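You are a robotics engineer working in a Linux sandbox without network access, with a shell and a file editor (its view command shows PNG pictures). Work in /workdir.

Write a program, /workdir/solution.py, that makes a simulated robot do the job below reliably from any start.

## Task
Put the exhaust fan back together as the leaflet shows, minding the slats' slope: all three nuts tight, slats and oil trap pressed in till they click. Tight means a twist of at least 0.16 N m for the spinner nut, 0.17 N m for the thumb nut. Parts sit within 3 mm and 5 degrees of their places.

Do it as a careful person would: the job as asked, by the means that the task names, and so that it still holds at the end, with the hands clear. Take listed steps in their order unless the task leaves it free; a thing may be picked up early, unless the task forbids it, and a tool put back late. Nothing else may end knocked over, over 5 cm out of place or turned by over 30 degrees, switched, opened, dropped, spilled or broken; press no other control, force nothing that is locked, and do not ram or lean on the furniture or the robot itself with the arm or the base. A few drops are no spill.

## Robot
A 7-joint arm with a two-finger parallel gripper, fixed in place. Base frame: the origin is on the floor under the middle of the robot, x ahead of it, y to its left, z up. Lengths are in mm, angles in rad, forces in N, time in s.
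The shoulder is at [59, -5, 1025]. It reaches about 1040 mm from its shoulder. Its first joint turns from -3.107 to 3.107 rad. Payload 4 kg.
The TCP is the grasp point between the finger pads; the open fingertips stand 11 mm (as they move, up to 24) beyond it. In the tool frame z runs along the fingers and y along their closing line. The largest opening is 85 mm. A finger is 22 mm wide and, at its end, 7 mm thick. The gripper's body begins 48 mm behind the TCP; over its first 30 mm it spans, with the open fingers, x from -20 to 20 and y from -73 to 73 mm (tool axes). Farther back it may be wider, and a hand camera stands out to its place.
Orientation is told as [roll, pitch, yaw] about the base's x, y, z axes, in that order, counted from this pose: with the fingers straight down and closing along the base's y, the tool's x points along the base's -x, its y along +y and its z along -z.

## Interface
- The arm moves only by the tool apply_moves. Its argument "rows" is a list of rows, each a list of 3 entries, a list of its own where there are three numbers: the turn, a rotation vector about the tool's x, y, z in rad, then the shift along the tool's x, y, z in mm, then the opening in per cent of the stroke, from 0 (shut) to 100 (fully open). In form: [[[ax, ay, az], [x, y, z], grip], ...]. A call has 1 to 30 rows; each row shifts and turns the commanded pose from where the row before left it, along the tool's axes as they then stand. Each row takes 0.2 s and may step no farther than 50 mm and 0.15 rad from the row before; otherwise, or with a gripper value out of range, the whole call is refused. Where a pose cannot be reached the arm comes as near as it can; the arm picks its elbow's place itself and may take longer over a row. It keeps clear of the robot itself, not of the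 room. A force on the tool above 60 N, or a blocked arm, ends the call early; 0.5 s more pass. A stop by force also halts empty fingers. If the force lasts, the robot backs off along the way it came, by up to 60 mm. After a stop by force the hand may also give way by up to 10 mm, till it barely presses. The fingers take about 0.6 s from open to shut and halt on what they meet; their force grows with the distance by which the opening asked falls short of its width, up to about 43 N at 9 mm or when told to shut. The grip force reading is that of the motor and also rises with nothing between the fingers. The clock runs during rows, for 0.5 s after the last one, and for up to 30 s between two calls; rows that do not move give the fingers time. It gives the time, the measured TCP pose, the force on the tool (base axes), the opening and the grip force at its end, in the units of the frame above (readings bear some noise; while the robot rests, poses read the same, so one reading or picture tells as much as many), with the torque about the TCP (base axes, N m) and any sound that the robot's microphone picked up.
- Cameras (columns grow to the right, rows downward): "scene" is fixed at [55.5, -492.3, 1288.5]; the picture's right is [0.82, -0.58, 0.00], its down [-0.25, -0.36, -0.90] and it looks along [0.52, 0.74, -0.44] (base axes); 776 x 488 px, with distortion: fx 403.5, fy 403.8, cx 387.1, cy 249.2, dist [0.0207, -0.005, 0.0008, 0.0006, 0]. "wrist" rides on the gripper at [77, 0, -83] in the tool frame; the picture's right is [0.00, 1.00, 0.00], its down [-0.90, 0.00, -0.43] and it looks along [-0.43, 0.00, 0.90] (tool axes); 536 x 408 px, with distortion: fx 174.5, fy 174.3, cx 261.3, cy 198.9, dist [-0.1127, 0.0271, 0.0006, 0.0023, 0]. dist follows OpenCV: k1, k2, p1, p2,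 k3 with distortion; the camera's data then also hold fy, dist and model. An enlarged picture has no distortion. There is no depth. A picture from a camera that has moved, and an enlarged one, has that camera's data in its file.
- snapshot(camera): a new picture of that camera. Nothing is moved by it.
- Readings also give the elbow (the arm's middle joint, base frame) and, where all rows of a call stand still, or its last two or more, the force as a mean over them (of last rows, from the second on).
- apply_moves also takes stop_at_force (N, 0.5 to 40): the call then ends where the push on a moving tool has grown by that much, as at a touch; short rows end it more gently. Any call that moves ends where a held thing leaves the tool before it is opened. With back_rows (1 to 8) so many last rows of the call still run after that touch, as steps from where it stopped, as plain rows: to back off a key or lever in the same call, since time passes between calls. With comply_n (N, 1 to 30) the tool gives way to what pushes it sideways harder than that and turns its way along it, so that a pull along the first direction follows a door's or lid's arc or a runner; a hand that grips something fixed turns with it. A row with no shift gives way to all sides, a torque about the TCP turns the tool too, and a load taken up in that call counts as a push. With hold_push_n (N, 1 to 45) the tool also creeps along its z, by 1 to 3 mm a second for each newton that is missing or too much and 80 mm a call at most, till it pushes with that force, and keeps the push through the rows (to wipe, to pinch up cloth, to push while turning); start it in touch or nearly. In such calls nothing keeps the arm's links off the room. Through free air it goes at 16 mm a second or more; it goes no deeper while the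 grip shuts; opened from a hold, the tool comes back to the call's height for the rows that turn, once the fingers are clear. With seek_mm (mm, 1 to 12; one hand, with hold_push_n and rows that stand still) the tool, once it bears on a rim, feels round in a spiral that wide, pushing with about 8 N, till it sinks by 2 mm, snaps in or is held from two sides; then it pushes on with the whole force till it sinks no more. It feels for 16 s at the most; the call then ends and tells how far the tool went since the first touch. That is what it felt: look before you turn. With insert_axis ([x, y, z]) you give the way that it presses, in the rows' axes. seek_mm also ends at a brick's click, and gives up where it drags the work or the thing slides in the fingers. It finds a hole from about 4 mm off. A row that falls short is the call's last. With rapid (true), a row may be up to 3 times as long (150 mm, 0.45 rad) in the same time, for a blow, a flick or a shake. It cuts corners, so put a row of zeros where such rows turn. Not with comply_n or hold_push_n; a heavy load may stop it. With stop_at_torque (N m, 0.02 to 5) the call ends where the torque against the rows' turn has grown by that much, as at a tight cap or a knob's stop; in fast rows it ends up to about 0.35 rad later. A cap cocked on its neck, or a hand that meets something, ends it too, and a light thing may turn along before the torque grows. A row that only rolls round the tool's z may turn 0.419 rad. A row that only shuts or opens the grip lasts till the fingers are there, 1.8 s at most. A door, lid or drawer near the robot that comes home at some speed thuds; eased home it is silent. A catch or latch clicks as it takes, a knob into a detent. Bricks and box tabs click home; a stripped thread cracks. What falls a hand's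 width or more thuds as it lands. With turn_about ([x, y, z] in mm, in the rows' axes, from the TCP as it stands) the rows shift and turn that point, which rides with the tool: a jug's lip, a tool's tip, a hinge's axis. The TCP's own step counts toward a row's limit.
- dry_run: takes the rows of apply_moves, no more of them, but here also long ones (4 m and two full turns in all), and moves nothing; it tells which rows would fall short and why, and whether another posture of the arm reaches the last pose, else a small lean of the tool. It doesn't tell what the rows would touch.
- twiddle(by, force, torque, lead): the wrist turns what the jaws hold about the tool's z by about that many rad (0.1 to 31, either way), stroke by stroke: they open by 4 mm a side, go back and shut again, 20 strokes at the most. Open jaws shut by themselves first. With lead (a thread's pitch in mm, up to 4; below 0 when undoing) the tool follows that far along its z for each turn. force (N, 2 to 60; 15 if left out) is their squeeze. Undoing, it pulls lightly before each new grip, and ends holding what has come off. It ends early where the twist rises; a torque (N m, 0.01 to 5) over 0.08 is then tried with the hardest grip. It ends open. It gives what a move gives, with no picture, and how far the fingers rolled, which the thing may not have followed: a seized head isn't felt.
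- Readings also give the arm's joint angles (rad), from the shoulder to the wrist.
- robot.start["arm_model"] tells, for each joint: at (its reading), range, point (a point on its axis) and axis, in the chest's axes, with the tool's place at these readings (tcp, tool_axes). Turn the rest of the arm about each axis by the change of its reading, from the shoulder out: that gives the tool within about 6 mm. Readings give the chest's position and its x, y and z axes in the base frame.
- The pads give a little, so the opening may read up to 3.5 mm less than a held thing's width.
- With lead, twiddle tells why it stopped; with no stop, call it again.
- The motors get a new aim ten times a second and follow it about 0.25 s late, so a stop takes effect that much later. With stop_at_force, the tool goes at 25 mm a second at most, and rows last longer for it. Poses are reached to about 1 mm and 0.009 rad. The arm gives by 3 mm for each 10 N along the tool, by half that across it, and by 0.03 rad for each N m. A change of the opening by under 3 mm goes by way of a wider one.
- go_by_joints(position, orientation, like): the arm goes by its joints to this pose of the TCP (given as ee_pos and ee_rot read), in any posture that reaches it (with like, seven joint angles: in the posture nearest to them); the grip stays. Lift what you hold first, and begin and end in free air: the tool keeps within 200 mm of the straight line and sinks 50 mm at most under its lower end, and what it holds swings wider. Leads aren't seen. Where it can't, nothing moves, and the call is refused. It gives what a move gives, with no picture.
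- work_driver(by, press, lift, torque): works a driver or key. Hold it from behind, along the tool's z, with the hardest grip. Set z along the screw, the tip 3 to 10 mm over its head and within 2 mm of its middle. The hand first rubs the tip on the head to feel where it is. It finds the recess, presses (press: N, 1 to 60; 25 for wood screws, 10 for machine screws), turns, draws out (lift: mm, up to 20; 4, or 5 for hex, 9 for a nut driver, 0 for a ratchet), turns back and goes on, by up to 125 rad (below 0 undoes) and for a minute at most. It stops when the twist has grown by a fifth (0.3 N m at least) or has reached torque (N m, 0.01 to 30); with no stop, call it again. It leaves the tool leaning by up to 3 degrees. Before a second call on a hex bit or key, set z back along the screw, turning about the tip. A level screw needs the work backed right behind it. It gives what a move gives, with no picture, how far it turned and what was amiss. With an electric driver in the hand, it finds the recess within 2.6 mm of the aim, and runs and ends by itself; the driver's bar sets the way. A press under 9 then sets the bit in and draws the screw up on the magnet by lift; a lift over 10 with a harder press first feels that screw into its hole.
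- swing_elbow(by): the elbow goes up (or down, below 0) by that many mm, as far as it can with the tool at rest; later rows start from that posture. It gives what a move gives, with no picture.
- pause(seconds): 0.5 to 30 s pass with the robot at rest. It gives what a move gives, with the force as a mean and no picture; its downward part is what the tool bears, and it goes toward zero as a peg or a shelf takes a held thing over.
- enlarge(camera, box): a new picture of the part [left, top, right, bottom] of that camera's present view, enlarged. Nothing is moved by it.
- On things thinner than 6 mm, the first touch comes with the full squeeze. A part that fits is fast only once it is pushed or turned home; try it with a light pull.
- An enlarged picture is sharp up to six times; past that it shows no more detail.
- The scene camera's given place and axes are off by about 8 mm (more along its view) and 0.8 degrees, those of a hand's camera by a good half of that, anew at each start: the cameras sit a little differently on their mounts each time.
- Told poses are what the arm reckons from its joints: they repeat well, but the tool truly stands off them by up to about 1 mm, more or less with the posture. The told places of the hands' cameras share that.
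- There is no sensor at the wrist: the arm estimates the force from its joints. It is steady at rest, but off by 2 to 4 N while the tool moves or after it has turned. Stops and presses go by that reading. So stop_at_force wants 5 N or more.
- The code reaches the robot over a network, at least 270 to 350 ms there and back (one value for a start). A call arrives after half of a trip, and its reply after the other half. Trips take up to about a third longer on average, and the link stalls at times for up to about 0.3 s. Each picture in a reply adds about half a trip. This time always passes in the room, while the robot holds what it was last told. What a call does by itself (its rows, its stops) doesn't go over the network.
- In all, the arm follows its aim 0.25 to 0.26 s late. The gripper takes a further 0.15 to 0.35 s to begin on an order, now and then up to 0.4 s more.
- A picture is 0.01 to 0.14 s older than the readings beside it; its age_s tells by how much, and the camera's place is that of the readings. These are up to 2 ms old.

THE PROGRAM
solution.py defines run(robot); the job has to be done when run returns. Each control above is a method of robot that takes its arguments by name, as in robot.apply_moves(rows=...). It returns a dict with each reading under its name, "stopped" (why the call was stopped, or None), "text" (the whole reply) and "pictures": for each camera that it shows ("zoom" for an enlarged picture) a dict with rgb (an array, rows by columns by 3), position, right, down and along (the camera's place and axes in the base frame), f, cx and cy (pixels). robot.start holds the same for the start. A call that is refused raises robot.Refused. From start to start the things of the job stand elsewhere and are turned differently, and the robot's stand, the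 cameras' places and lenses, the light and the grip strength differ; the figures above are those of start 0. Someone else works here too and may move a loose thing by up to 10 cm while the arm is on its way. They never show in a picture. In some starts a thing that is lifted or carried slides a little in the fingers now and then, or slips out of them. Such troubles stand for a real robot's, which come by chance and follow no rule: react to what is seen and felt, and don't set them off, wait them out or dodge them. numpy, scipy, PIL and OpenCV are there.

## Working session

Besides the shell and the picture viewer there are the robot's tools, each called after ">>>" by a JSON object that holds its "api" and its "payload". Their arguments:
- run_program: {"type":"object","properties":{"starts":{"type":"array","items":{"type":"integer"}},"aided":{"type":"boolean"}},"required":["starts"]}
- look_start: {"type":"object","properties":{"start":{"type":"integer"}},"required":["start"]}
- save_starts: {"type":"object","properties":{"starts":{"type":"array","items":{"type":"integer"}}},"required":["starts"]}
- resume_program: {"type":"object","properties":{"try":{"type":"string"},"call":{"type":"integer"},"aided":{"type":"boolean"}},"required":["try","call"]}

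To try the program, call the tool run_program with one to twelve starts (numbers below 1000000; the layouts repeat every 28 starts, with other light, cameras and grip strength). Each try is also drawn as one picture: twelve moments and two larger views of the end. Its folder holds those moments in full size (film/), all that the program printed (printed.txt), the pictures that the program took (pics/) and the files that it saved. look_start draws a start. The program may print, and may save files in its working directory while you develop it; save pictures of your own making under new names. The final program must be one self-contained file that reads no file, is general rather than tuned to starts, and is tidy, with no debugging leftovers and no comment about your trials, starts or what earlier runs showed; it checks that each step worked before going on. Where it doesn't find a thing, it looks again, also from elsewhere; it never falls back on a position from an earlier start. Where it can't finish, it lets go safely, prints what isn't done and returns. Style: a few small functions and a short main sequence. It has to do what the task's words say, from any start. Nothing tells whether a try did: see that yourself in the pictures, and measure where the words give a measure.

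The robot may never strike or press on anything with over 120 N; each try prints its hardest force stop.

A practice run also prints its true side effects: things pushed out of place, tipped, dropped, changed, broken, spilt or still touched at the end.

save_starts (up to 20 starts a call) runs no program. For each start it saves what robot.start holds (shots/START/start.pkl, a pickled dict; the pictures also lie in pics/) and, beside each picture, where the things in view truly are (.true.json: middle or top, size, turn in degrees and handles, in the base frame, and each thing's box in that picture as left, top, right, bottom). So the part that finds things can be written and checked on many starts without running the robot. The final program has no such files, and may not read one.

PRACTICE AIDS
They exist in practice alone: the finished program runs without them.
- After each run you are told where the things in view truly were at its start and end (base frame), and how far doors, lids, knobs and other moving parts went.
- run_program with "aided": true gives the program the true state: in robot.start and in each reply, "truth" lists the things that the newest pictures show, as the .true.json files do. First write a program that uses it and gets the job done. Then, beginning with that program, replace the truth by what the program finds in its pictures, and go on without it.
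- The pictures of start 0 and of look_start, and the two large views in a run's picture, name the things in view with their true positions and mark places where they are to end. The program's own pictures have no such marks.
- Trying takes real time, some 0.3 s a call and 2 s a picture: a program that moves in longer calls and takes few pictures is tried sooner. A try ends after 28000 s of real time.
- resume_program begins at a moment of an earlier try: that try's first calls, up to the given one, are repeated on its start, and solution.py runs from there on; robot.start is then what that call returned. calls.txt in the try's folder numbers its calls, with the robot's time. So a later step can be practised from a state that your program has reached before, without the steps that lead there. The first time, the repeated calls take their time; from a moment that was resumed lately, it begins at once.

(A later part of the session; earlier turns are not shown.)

>>> {"api": "run_program", "payload": {"starts": [5,6,7,12,14,16,17,19,20,21,22,10], "aided": true}}

```text
start 5: the program ran to its end; ended at 1263 s after 546 calls; force stops 0; side effects: none; picture: runs/019_start5/film.png
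truly, at the start (base frame, mm): fan housing middle [696.0, 156.0, 795.0], turned 96.0 degrees; shaft spacer middle [477.0, 596.0, 745.0], turned 23.0 degrees; fan rotor middle [752.0, -70.0, 757.0], turned -90.0 degrees; fibre washer middle [514.0, 542.0, 750.0], turned -132.0 degrees; louvre frame middle [695.0, 435.0, 752.0], turned -87.0 degrees; spinner nut middle [809.0, -185.0, 754.0], turned 99.0 degrees; thumb nut middle [502.0, 154.0, 747.0], turned -18.0 degrees; thumb nut middle [612.0, 634.0, 747.0], turned 98.0 degrees; louvre slat middle [460.0, -21.0, 756.0], turned 100.0 degrees; louvre slat middle [540.0, -110.0, 762.0], turned -90.0 degrees; louvre slat middle [577.0, -110.0, 762.0], turned -90.0 degrees; louvre slat middle [614.0, -110.0, 762.0], turned -90.0 degrees; louvre slat middle [651.0, -110.0, 762.0], turned -90.0 degrees; oil trap middle [797.0, -292.0, 762.0], turned 42.0 degrees
truly, at the end (base frame, mm): fan housing middle [693.0, 156.0, 795.0], turned 96.0 degrees; fan rotor middle [680.0, 155.0, 797.0], turned -57.0 degrees; louvre frame middle [678.0, 154.0, 833.0], turned 96.0 degrees; spinner nut middle [678.0, 154.0, 825.0], turned 117.0 degrees; thumb nut middle [594.0, 54.0, 848.0], turned -29.0 degrees; thumb nut middle [575.0, 235.0, 848.0], turned 61.0 degrees; louvre slat middle [460.0, -21.0, 756.0], turned 100.0 degrees; louvre slat middle [678.0, 154.0, 851.0], turned 96.0 degrees; louvre slat middle [646.0, 151.0, 851.0], turned 96.0 degrees; louvre slat middle [741.0, 161.0, 851.0], turned 96.0 degrees; louvre slat middle [709.0, 157.0, 851.0], turned 96.0 degrees; oil trap middle [797.0, -292.0, 762.0], turned 42.0 degrees
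Trouble: the thumb nut is no longer where it was.
Trouble: the slat can't be gripped where it lies.
Trouble: the slat can't be gripped where it lies.
Trouble: the slat can't be gripped where it lies.
Trouble: the slat can't be gripped where it lies.
Trouble: the slat can't be gripped where it lies.
Stopped: dev limit. Not fitted: 1 slat, 1 oil trap.
sim 1263 real 2908 cpu 64 calls 546

start 6: the program ran to its end; ended at 1400 s after 593 calls; force stops 0; side effects: none; picture: runs/019_start6/film.png
truly, at the start (base frame, mm): fan housing middle [633.0, 150.0, 795.0], turned -88.0 degrees; shaft spacer middle [474.0, 441.0, 749.0], turned 69.0 degrees; fan rotor middle [702.0, -70.0, 757.0], turned -90.0 degrees; fibre washer middle [502.0, 308.0, 751.0], turned 120.0 degrees; louvre frame middle [640.0, 440.0, 752.0], turned -90.0 degrees; spinner nut middle [761.0, -204.0, 754.0], turned 17.0 degrees; thumb nut middle [411.0, 501.0, 747.0], turned -42.0 degrees; thumb nut middle [452.0, 175.0, 747.0], turned -43.0 degrees; louvre slat middle [712.0, -284.0, 758.0], turned 3.0 degrees; louvre slat middle [402.0, -108.0, 758.0], turned 97.0 degrees; louvre slat middle [504.0, -91.0, 762.0], turned 78.0 degrees; louvre slat middle [564.0, -110.0, 762.0], turned -90.0 degrees; louvre slat middle [601.0, -110.0, 762.0], turned -90.0 degrees; oil trap middle [673.0, -197.0, 766.0], turned 0.0 degrees; rotor tray middle [605.0, -110.0, 745.0], turned -90.0 degrees
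truly, at the end (base frame, mm): fan housing middle [633.0, 149.0, 795.0], turned -88.0 degrees; fan rotor middle [649.0, 150.0, 797.0], turned -69.0 degrees; louvre frame middle [648.0, 149.0, 833.0], turned -88.0 degrees; spinner nut middle [647.0, 150.0, 825.0], turned -54.0 degrees; thumb nut middle [744.0, 62.0, 848.0], turned -62.0 degrees; thumb nut middle [738.0, 244.0, 848.0], turned -35.0 degrees; louvre slat middle [712.0, 151.0, 851.0], turned -88.0 degrees; louvre slat middle [584.0, 147.0, 851.0], turned -88.0 degrees; louvre slat middle [648.0, 149.0, 851.0], turned -88.0 degrees; louvre slat middle [616.0, 148.0, 851.0], turned -88.0 degrees; louvre slat middle [680.0, 150.0, 851.0], turned -88.0 degrees; oil trap middle [528.0, 146.0, 813.0], turned -88.0 degrees; rotor tray middle [605.0, -110.0, 745.0], turned -90.0 degrees
The fan is together.
sim 1400 real 3311 cpu 51 calls 593

start 7: the program ran to its end; ended at 759 s after 315 calls; force stops 0; side effects: none; picture: runs/019_start7/film.png
truly, at the start (base frame, mm): fan housing middle [630.0, 207.0, 795.0], turned -88.0 degrees; shaft spacer middle [453.0, 267.0, 745.0], turned 110.0 degrees; fan rotor middle [702.0, -20.0, 757.0], turned -90.0 degrees; fibre washer middle [607.0, 357.0, 750.0], turned 87.0 degrees; louvre frame middle [640.0, 490.0, 752.0], turned -90.0 degrees; spinner nut middle [745.0, -147.0, 754.0], turned 90.0 degrees; thumb nut middle [411.0, 408.0, 747.0], turned 10.0 degrees; thumb nut middle [435.0, 142.0, 747.0], turned 82.0 degrees; louvre slat middle [434.0, -102.0, 760.0], turned -106.0 degrees; louvre slat middle [623.0, -216.0, 758.0], turned 176.0 degrees; louvre slat middle [527.0, -60.0, 762.0], turned -90.0 degrees; louvre slat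 middle [564.0, -60.0, 762.0], turned -90.0 degrees; louvre slat middle [601.0, -60.0, 762.0], turned -90.0 degrees; oil trap middle [673.0, -147.0, 766.0], turned 0.0 degrees; rotor tray middle [605.0, -60.0, 745.0], turned -90.0 degrees
truly, at the end (base frame, mm): fan housing middle [612.0, 233.0, 795.0], turned -77.0 degrees; fan rotor middle [628.0, 237.0, 797.0], turned -60.0 degrees; fibre washer middle [627.0, 237.0, 812.0], turned 173.0 degrees; louvre frame middle [640.0, 494.0, 752.0], turned -89.0 degrees; spinner nut middle [615.0, 297.0, 750.0], turned -35.0 degrees; thumb nut middle [411.0, 408.0, 747.0], turned 10.0 degrees; thumb nut middle [435.0, 142.0, 747.0], turned 82.0 degrees; louvre slat middle [433.0, -104.0, 760.0], turned -106.0 degrees; louvre slat middle [623.0, -216.0, 758.0], turned 176.0 degrees; louvre slat middle [527.0, -61.0, 762.0], turned -90.0 degrees; louvre slat middle [564.0, -61.0, 762.0], turned -90.0 degrees; louvre slat middle [601.0, -61.0, 762.0], turned -90.0 degrees; oil trap middle [673.0, -148.0, 766.0], turned 0.0 degrees; rotor tray middle [605.0, -61.0, 745.0], turned -90.0 degrees
Trouble: the rotor is no longer where it was.
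Trouble: the nut is not between the fingers.
Stopped: no spinner nut is to be seen. Not fitted: 1 spinner nut, 1 frame, 2 thumb nut, 5 slat, 1 oil trap.
sim 759 real 1433 cpu 97 calls 315

start 12: the program ran to its end; ended at 263 s after 128 calls; force stops 0; side effects: none; picture: runs/019_start12/film.png
truly, at the start (base frame, mm): fan housing middle [657.0, 109.0, 795.0], turned -90.0 degrees; shaft spacer middle [499.0, 145.0, 745.0], turned -73.0 degrees; fan rotor middle [756.0, -126.0, 757.0], turned -90.0 degrees; fibre washer middle [599.0, 257.0, 751.0], turned -113.0 degrees; louvre frame middle [690.0, 390.0, 752.0], turned -90.0 degrees; spinner nut middle [731.0, -238.0, 754.0], turned 50.0 degrees; thumb nut middle [463.0, 525.0, 747.0], turned 153.0 degrees; thumb nut middle [446.0, 416.0, 747.0], turned -1.0 degrees; louvre slat middle [507.0, -164.0, 762.0], turned -90.0 degrees; louvre slat middle [544.0, -164.0, 762.0], turned -90.0 degrees; louvre slat middle [581.0, -164.0, 762.0], turned -90.0 degrees; louvre slat middle [618.0, -165.0, 762.0], turned -90.0 degrees; louvre slat middle [655.0, -165.0, 762.0], turned -90.0 degrees; oil trap middle [809.0, -331.0, 762.0], turned 172.0 degrees; frame tray middle [645.0, 390.0, 746.0], turned -90.0 degrees
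truly, at the end (base frame, mm): fan housing middle [657.0, 109.0, 795.0], turned -90.0 degrees; fan rotor middle [673.0, 108.0, 797.0], turned -62.0 degrees; fibre washer middle [599.0, 257.0, 751.0], turned -113.0 degrees; louvre frame middle [690.0, 390.0, 752.0], turned -90.0 degrees; spinner nut middle [731.0, -238.0, 754.0], turned 50.0 degrees; thumb nut middle [463.0, 525.0, 747.0], turned 153.0 degrees; thumb nut middle [446.0, 416.0, 747.0], turned -1.0 degrees; louvre slat middle [507.0, -164.0, 762.0], turned -90.0 degrees; louvre slat middle [544.0, -164.0, 762.0], turned -90.0 degrees; louvre slat middle [581.0, -164.0, 762.0], turned -90.0 degrees; louvre slat middle [618.0, -165.0, 762.0], turned -90.0 degrees; louvre slat middle [655.0, -165.0, 762.0], turned -90.0 degrees; oil trap middle [809.0, -331.0, 762.0], turned 172.0 degrees; frame tray middle [645.0, 390.0, 746.0], turned -90.0 degrees
Trouble: the washer can't be gripped where it lies.
Trouble: the washer can't be gripped where it lies.
Trouble: the washer can't be gripped where it lies.
Trouble: the washer can't be gripped where it lies.
Trouble: the washer can't be gripped where it lies.
Trouble: the washer can't be gripped where it lies.
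Stopped: the washer could not be fitted. Not fitted: 1 washer, 1 spinner nut, 1 frame, 2 thumb nut, 5 slat, 1 oil trap.
sim 263 real 443 cpu 26 calls 128

start 14: the program ran to its end; ended at 1559 s after 633 calls; force stops 0; side effects: none; picture: runs/019_start14/film.png
truly, at the start (base frame, mm): fan housing middle [719.0, 72.0, 795.0], turned -81.0 degrees; shaft spacer middle [511.0, 365.0, 745.0], turned 72.0 degrees; fan rotor middle [802.0, -170.0, 757.0], turned -90.0 degrees; fibre washer middle [569.0, 497.0, 742.0], turned 78.0 degrees; louvre frame middle [747.0, 355.0, 752.0], turned -89.0 degrees; spinner nut middle [845.0, -361.0, 750.0], turned 159.0 degrees; thumb nut middle [554.0, 124.0, 747.0], turned 99.0 degrees; thumb nut middle [523.0, 63.0, 747.0], turned 156.0 degrees; louvre slat middle [553.0, -210.0, 762.0], turned -90.0 degrees; louvre slat middle [590.0, -210.0, 762.0], turned -90.0 degrees; louvre slat middle [627.0, -229.0, 762.0], turned -89.0 degrees; louvre slat middle [664.0, -210.0, 762.0], turned -90.0 degrees; louvre slat middle [701.0, -210.0, 762.0], turned -90.0 degrees; oil trap middle [781.0, -375.0, 762.0], turned 35.0 degrees; rotor tray middle [705.0, -210.0, 745.0], turned -90.0 degrees
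truly, at the end (base frame, mm): fan housing middle [716.0, 70.0, 795.0], turned -83.0 degrees; fan rotor middle [732.0, 72.0, 797.0], turned -67.0 degrees; louvre frame middle [730.0, 71.0, 833.0], turned -83.0 degrees; spinner nut middle [731.0, 72.0, 825.0], turned 162.0 degrees; thumb nut middle [813.0, 174.0, 848.0], turned 81.0 degrees; thumb nut middle [835.0, -7.0, 848.0], turned 175.0 degrees; louvre slat middle [536.0, -195.0, 760.0], turned -83.0 degrees; louvre slat middle [565.0, -190.0, 760.0], turned -83.0 degrees; louvre slat middle [616.0, -206.0, 762.0], turned -88.0 degrees; louvre slat middle [645.0, -183.0, 762.0], turned -89.0 degrees; louvre slat middle [673.0, -178.0, 754.0], turned -88.0 degrees; oil trap middle [781.0, -375.0, 762.0], turned 35.0 degrees; rotor tray middle [708.0, -176.0, 745.0], turned -83.0 degrees
Trouble: the fingers don't get down round the spinner nut.
Trouble: the fingers don't get down round the spinner nut.
Trouble: the fingers don't get down round the spinner nut.
Trouble: the fingers don't get down round the spinner nut.
Trouble: the spinner nut doesn't go in.
Trouble: the slat can't be gripped where it lies.
Stopped: dev limit. Not fitted: 5 slat, 1 oil trap.
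sim 1559 real 3937 cpu 37 calls 633

start 16: the program ran to its end; ended at 787 s after 347 calls; force stops 0; side effects: none; picture: runs/019_start16/film.png
truly, at the start (base frame, mm): fan housing middle [660.0, 161.0, 795.0], turned -89.0 degrees; shaft spacer middle [450.0, 584.0, 745.0], turned -21.0 degrees; fan rotor middle [752.0, -70.0, 757.0], turned -90.0 degrees; fibre washer middle [462.0, 465.0, 742.0], turned -24.0 degrees; louvre frame middle [690.0, 440.0, 752.0], turned -90.0 degrees; spinner nut middle [795.0, -197.0, 754.0], turned 90.0 degrees; thumb nut middle [487.0, 213.0, 747.0], turned 5.0 degrees; thumb nut middle [554.0, 630.0, 747.0], turned 118.0 degrees; louvre slat middle [503.0, -110.0, 762.0], turned -90.0 degrees; louvre slat middle [682.0, -283.0, 758.0], turned -22.0 degrees; louvre slat middle [841.0, -275.0, 758.0], turned 87.0 degrees; louvre slat middle [634.0, -88.0, 762.0], turned 97.0 degrees; louvre slat middle [450.0, -112.0, 758.0], turned 93.0 degrees; oil trap middle [723.0, -197.0, 766.0], turned 0.0 degrees; rotor tray middle [655.0, -110.0, 745.0], turned -90.0 degrees
truly, at the end (base frame, mm): fan housing middle [660.0, 158.0, 795.0], turned -89.0 degrees; fan rotor middle [676.0, 159.0, 797.0], turned -63.0 degrees; fibre washer middle [675.0, 158.0, 812.0], turned -7.0 degrees; louvre frame middle [690.0, 440.0, 752.0], turned -90.0 degrees; spinner nut middle [680.0, 219.0, 802.0], turned -42.0 degrees; thumb nut middle [487.0, 213.0, 747.0], turned 5.0 degrees; thumb nut middle [554.0, 630.0, 747.0], turned 118.0 degrees; louvre slat middle [503.0, -110.0, 762.0], turned -90.0 degrees; louvre slat middle [682.0, -283.0, 758.0], turned -22.0 degrees; louvre slat middle [841.0, -275.0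, 758.0], turned 87.0 degrees; louvre slat middle [634.0, -88.0, 762.0], turned 97.0 degrees; louvre slat middle [450.0, -112.0, 758.0], turned 93.0 degrees; oil trap middle [723.0, -197.0, 766.0], turned 0.0 degrees; frame tray middle [645.0, 440.0, 746.0], turned -90.0 degrees
Trouble: the arm was held up: stopped in row 10: the held thing left the tool; the commanded pose is now the measured one.
Trouble: the nut is not between the fingers.
Stopped: no spinner nut is to be seen. Not fitted: 1 spinner nut, 1 frame, 2 thumb nut, 5 slat, 1 oil trap.
sim 787 real 1333 cpu 82 calls 347

start 17: the program ran to its end; ended at 1367 s after 582 calls; force stops 0; side effects: none; picture: runs/019_start17/film.png
truly, at the start (base frame, mm): fan housing middle [517.0, 367.0, 795.0], turned -46.0 degrees; shaft spacer middle [207.0, 478.0, 749.0], turned 137.0 degrees; fan rotor middle [723.0, 269.0, 757.0], turned -45.0 degrees; fibre washer middle [95.0, 691.0, 742.0], turned 129.0 degrees; louvre frame middle [327.0, 580.0, 752.0], turned -46.0 degrees; spinner nut middle [633.0, -5.0, 754.0], turned 159.0 degrees; thumb nut middle [313.0, 318.0, 747.0], turned 90.0 degrees; thumb nut middle [188.0, 676.0, 747.0], turned -134.0 degrees; louvre slat middle [397.0, 191.0, 758.0], turned 124.0 degrees; louvre slat middle [601.0, 92.0, 762.0], turned -45.0 degrees; louvre slat middle [627.0, 118.0, 762.0], turned -45.0 degrees; louvre slat middle [653.0, 144.0, 762.0], turned -45.0 degrees; louvre slat middle [680.0, 170.0, 762.0], turned -45.0 degrees; oil trap middle [874.0, 147.0, 762.0], turned 67.0 degrees; frame tray middle [295.0, 549.0, 746.0], turned -46.0 degrees
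truly, at the end (base frame, mm): fan housing middle [518.0, 368.0, 795.0], turned -46.0 degrees; fan rotor middle [530.0, 379.0, 797.0], turned -18.0 degrees; louvre frame middle [529.0, 377.0, 833.0], turned -46.0 degrees; spinner nut middle [528.0, 378.0, 825.0], turned 158.0 degrees; thumb nut middle [533.0, 508.0, 848.0], turned 22.0 degrees; thumb nut middle [659.0, 377.0, 848.0], turned -180.0 degrees; louvre slat middle [575.0, 422.0, 851.0], turned -46.0 degrees; louvre slat middle [552.0, 400.0, 851.0], turned -46.0 degrees; louvre slat middle [483.0, 333.0, 851.0], turned -46.0 degrees; louvre slat middle [529.0, 377.0, 851.0], turned -46.0 degrees; louvre slat middle [506.0, 355.0, 851.0], turned -46.0 degrees; oil trap middle [442.0, 295.0, 813.0], turned -46.0 degrees; rotor tray middle [682.0, 173.0, 745.0], turned -45.0 degrees
Trouble: the frame is no longer where it was.
The fan is together.
sim 1367 real 3306 cpu 53 calls 582

start 19: the program ran to its end; ended at 1665 s after 694 calls; force stops 0; side effects: none; picture: runs/019_start19/film.png
truly, at the start (base frame, mm): fan housing middle [710.0, 183.0, 795.0], turned -91.0 degrees; shaft spacer middle [513.0, 414.0, 745.0], turned -77.0 degrees; fan rotor middle [811.0, -82.0, 757.0], turned -92.0 degrees; fibre washer middle [496.0, 567.0, 742.0], turned 84.0 degrees; louvre frame middle [744.0, 442.0, 752.0], turned -92.0 degrees; spinner nut middle [889.0, -304.0, 750.0], turned 106.0 degrees; thumb nut middle [526.0, 162.0, 747.0], turned -116.0 degrees; thumb nut middle [761.0, 675.0, 747.0], turned 53.0 degrees; louvre slat middle [561.0, -111.0, 762.0], turned -92.0 degrees; louvre slat middle [598.0, -113.0, 762.0], turned -92.0 degrees; louvre slat middle [635.0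, -114.0, 762.0], turned -92.0 degrees; louvre slat middle [672.0, -116.0, 762.0], turned -92.0 degrees; louvre slat middle [709.0, -117.0, 762.0], turned -92.0 degrees; oil trap middle [748.0, -219.0, 766.0], turned 104.0 degrees; rotor tray middle [713.0, -117.0, 745.0], turned -92.0 degrees
truly, at the end (base frame, mm): fan housing middle [709.0, 181.0, 795.0], turned -89.0 degrees; fan rotor middle [725.0, 182.0, 797.0], turned -79.0 degrees; louvre frame middle [724.0, 182.0, 833.0], turned -89.0 degrees; spinner nut middle [723.0, 182.0, 825.0], turned 144.0 degrees; thumb nut middle [816.0, 274.0, 848.0], turned -82.0 degrees; thumb nut middle [819.0, 92.0, 848.0], turned -30.0 degrees; louvre slat middle [660.0, 181.0, 851.0], turned -89.0 degrees; louvre slat middle [692.0, 181.0, 851.0], turned -89.0 degrees; louvre slat middle [724.0, 182.0, 851.0], turned -89.0 degrees; louvre slat middle [788.0, 182.0, 851.0], turned -89.0 degrees; louvre slat middle [756.0, 182.0, 851.0], turned -89.0 degrees; oil trap middle [604.0, 180.0, 813.0], turned -89.0 degrees; rotor tray middle [713.0, -117.0, 745.0], turned -92.0 degrees
The fan is together.
sim 1665 real 4253 cpu 42 calls 694

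start 20: the program ran to its end; ended at 1734 s after 732 calls; force stops 0; side effects: none; picture: runs/019_start20/film.png
truly, at the start (base frame, mm): fan housing middle [729.0, 106.0, 795.0], turned -97.0 degrees; shaft spacer middle [506.0, 384.0, 745.0], turned -28.0 degrees; fan rotor middle [802.0, -120.0, 757.0], turned -90.0 degrees; fibre washer middle [496.0, 207.0, 742.0], turned -15.0 degrees; louvre frame middle [748.0, 389.0, 752.0], turned -90.0 degrees; spinner nut middle [843.0, -260.0, 754.0], turned 93.0 degrees; thumb nut middle [550.0, 191.0, 747.0], turned 142.0 degrees; thumb nut middle [527.0, 80.0, 747.0], turned 28.0 degrees; louvre slat middle [553.0, -160.0, 762.0], turned -90.0 degrees; louvre slat middle [590.0, -160.0, 762.0], turned -90.0 degrees; louvre slat middle [627.0, -160.0, 762.0], turned -90.0 degrees; louvre slat middle [664.0, -160.0, 762.0], turned -90.0 degrees; louvre slat middle [701.0, -160.0, 762.0], turned -90.0 degrees; oil trap middle [826.0, -378.0, 762.0], turned -141.0 degrees
truly, at the end (base frame, mm): fan housing middle [730.0, 106.0, 795.0], turned -98.0 degrees; fan rotor middle [746.0, 103.0, 797.0], turned -80.0 degrees; louvre frame middle [744.0, 103.0, 833.0], turned -98.0 degrees; spinner nut middle [744.0, 104.0, 825.0], turned 163.0 degrees; thumb nut middle [824.0, 0.0, 848.0], turned 112.0 degrees; thumb nut middle [850.0, 180.0, 848.0], turned 2.0 degrees; louvre slat middle [681.0, 112.0, 851.0], turned -98.0 degrees; louvre slat middle [712.0, 107.0, 851.0], turned -98.0 degrees; louvre slat middle [744.0, 103.0, 851.0], turned -98.0 degrees; louvre slat middle [808.0, 94.0, 851.0], turned -98.0 degrees; louvre slat middle [776.0, 98.0, 851.0], turned -98.0 degrees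; oil trap middle [626.0, 121.0, 813.0], turned -98.0 degrees; rotor tray middle [705.0, -160.0, 745.0], turned -90.0 degrees
The fan is together.
sim 1734 real 4121 cpu 47 calls 732

start 21: the program ran to its end; ended at 887 s after 365 calls; force stops 0; side effects: none; picture: runs/019_start21/film.png
truly, at the start (base frame, mm): fan housing middle [628.0, 162.0, 795.0], turned 98.0 degrees; shaft spacer middle [477.0, 657.0, 745.0], turned 72.0 degrees; fan rotor middle [752.0, -71.0, 757.0], turned -90.0 degrees; fibre washer middle [491.0, 492.0, 751.0], turned 137.0 degrees; louvre frame middle [697.0, 483.0, 752.0], turned -88.0 degrees; spinner nut middle [817.0, 58.0, 750.0], turned 61.0 degrees; thumb nut middle [453.0, 173.0, 747.0], turned 57.0 degrees; thumb nut middle [454.0, 265.0, 747.0], turned 23.0 degrees; louvre slat middle [503.0, -110.0, 762.0], turned -90.0 degrees; louvre slat middle [540.0, -110.0, 762.0], turned -90.0 degrees; louvre slat middle [577.0, -110.0, 762.0], turned -90.0 degrees; louvre slat middle [714.0, -279.0, 758.0], turned 4.0 degrees; louvre slat middle [651.0, -110.0, 762.0], turned -90.0 degrees; oil trap middle [771.0, -198.0, 766.0], turned -111.0 degrees
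truly, at the end (base frame, mm): fan housing middle [627.0, 162.0, 795.0], turned 98.0 degrees; fan rotor middle [615.0, 161.0, 797.0], turned -66.0 degrees; louvre frame middle [612.0, 160.0, 833.0], turned 98.0 degrees; spinner nut middle [613.0, 160.0, 825.0], turned 85.0 degrees; thumb nut middle [507.0, 237.0, 848.0], turned -115.0 degrees; thumb nut middle [454.0, 265.0, 747.0], turned 23.0 degrees; louvre slat middle [503.0, -110.0, 762.0], turned -90.0 degrees; louvre slat middle [540.0, -110.0, 762.0], turned -90.0 degrees; louvre slat middle [577.0, -110.0, 762.0], turned -90.0 degrees; louvre slat middle [714.0, -279.0, 758.0], turned 4.0 degrees; louvre slat middle [651.0, -110.0, 762.0], turned -90.0 degrees; oil trap middle [771.0, -198.0, 766.0], turned -111.0 degrees; frame tray middle [651.0, 479.0, 746.0], turned -87.0 degrees
Trouble: the fingers don't get down round the thumb nut.
Trouble: the fingers don't get down round the thumb nut.
Trouble: the fingers don't get down round the thumb nut.
Trouble: the fingers don't get down round the thumb nut.
Trouble: the fingers don't get down round the thumb nut.
Trouble: the fingers don't get down round the thumb nut.
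Stopped: the thumb nut could not be fitted. Not fitted: 1 thumb nut, 5 slat, 1 oil trap.
sim 887 real 2049 cpu 33 calls 365

start 22: the program ran to its end; ended at 1324 s after 591 calls; force stops 0; side effects: none; picture: runs/019_start22/film.png
truly, at the start (base frame, mm): fan housing middle [594.0, 118.0, 795.0], turned -87.0 degrees; shaft spacer middle [495.0, 350.0, 749.0], turned 162.0 degrees; fan rotor middle [702.0, -120.0, 757.0], turned -90.0 degrees; fibre washer middle [400.0, 325.0, 742.0], turned 177.0 degrees; louvre frame middle [640.0, 390.0, 752.0], turned -90.0 degrees; spinner nut middle [775.0, 72.0, 750.0], turned -28.0 degrees; thumb nut middle [554.0, 561.0, 747.0], turned 40.0 degrees; thumb nut middle [402.0, 379.0, 747.0], turned 161.0 degrees; louvre slat middle [411.0, -54.0, 758.0], turned 89.0 degrees; louvre slat middle [541.0, -307.0, 755.0], turned 164.0 degrees; louvre slat middle [527.0, -160.0, 762.0], turned -90.0 degrees; louvre slat middle [564.0, -160.0, 762.0], turned -90.0 degrees; louvre slat middle [601.0, -160.0, 762.0], turned -90.0 degrees; oil trap middle [713.0, -352.0, 762.0], turned -178.0 degrees; rotor tray middle [605.0, -160.0, 745.0], turned -90.0 degrees
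truly, at the end (base frame, mm): fan housing middle [594.0, 119.0, 795.0], turned -89.0 degrees; fan rotor middle [609.0, 120.0, 797.0], turned -52.0 degrees; louvre frame middle [607.0, 120.0, 833.0], turned -88.0 degrees; spinner nut middle [608.0, 120.0, 825.0], turned -11.0 degrees; thumb nut middle [700.0, 213.0, 848.0], turned 24.0 degrees; thumb nut middle [704.0, 31.0, 848.0], turned 124.0 degrees; louvre slat middle [671.0, 121.0, 851.0], turned -88.0 degrees; louvre slat middle [544.0, 118.0, 851.0], turned -88.0 degrees; louvre slat middle [576.0, 119.0, 851.0], turned -88.0 degrees; louvre slat middle [607.0, 120.0, 851.0], turned -88.0 degrees; louvre slat middle [639.0, 121.0, 851.0], turned -88.0 degrees; oil trap middle [489.0, 117.0, 813.0], turned -89.0 degrees; rotor tray middle [605.0, -160.0, 745.0], turned -90.0 degrees
Trouble: the arm was held up: it falls short or presses on something.
Trouble: the arm was held up: it falls short or presses on something.
The fan is together.
sim 1324 real 3027 cpu 55 calls 591

start 10: the program ran to its end; ended at 1302 s after 555 calls; force stops 0; side effects: none; picture: runs/019_start10/film.png
truly, at the start (base frame, mm): fan housing middle [572.0, 223.0, 795.0], turned -98.0 degrees; shaft spacer middle [442.0, 480.0, 749.0], turned -148.0 degrees; fan rotor middle [652.0, -20.0, 757.0], turned -90.0 degrees; fibre washer middle [347.0, 407.0, 742.0], turned -123.0 degrees; louvre frame middle [590.0, 490.0, 752.0], turned -90.0 degrees; spinner nut middle [710.0, -232.0, 750.0], turned -117.0 degrees; thumb nut middle [363.0, 517.0, 747.0], turned 105.0 degrees; thumb nut middle [406.0, 294.0, 747.0], turned -115.0 degrees; louvre slat middle [403.0, -60.0, 762.0], turned -90.0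 degrees; louvre slat middle [354.0, 67.0, 758.0], turned 81.0 degrees; louvre slat middle [477.0, -60.0, 762.0], turned -90.0 degrees; louvre slat middle [514.0, -60.0, 762.0], turned -90.0 degrees; louvre slat middle [551.0, -60.0, 762.0], turned -90.0 degrees; oil trap middle [587.0, -238.0, 753.0], turned -153.0 degrees; rotor tray middle [555.0, -60.0, 745.0], turned -90.0 degrees; fan leaflet middle [909.0, -63.0, 873.0], turned -107.0 degrees
truly, at the end (base frame, mm): fan housing middle [572.0, 224.0, 795.0], turned -100.0 degrees; fan rotor middle [587.0, 221.0, 797.0], turned -64.0 degrees; louvre frame middle [585.0, 222.0, 833.0], turned -100.0 degrees; spinner nut middle [586.0, 221.0, 825.0], turned -101.0 degrees; thumb nut middle [663.0, 116.0, 848.0], turned -93.0 degrees; thumb nut middle [694.0, 295.0, 848.0], turned 57.0 degrees; louvre slat middle [522.0, 232.0, 851.0], turned -99.0 degrees; louvre slat middle [554.0, 227.0, 851.0], turned -100.0 degrees; louvre slat middle [585.0, 222.0, 851.0], turned -100.0 degrees; louvre slat middle [648.0, 211.0, 851.0], turned -99.0 degrees; louvre slat middle [617.0, 216.0, 851.0], turned -99.0 degrees; oil trap middle [587.0, -238.0, 753.0], turned -153.0 degrees; rotor tray middle [555.0, -60.0, 745.0], turned -90.0 degrees
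Trouble: the oil trap can't be gripped where it lies.
Trouble: the oil trap can't be gripped where it lies.
Trouble: the oil trap can't be gripped where it lies.
Trouble: the oil trap can't be gripped where it lies.
Trouble: the oil trap can't be gripped where it lies.
Trouble: the oil trap can't be gripped where it lies.
Stopped: the oil trap could not be fitted. Not fitted: 1 oil trap.
sim 1302 real 3072 cpu 67 calls 555
```

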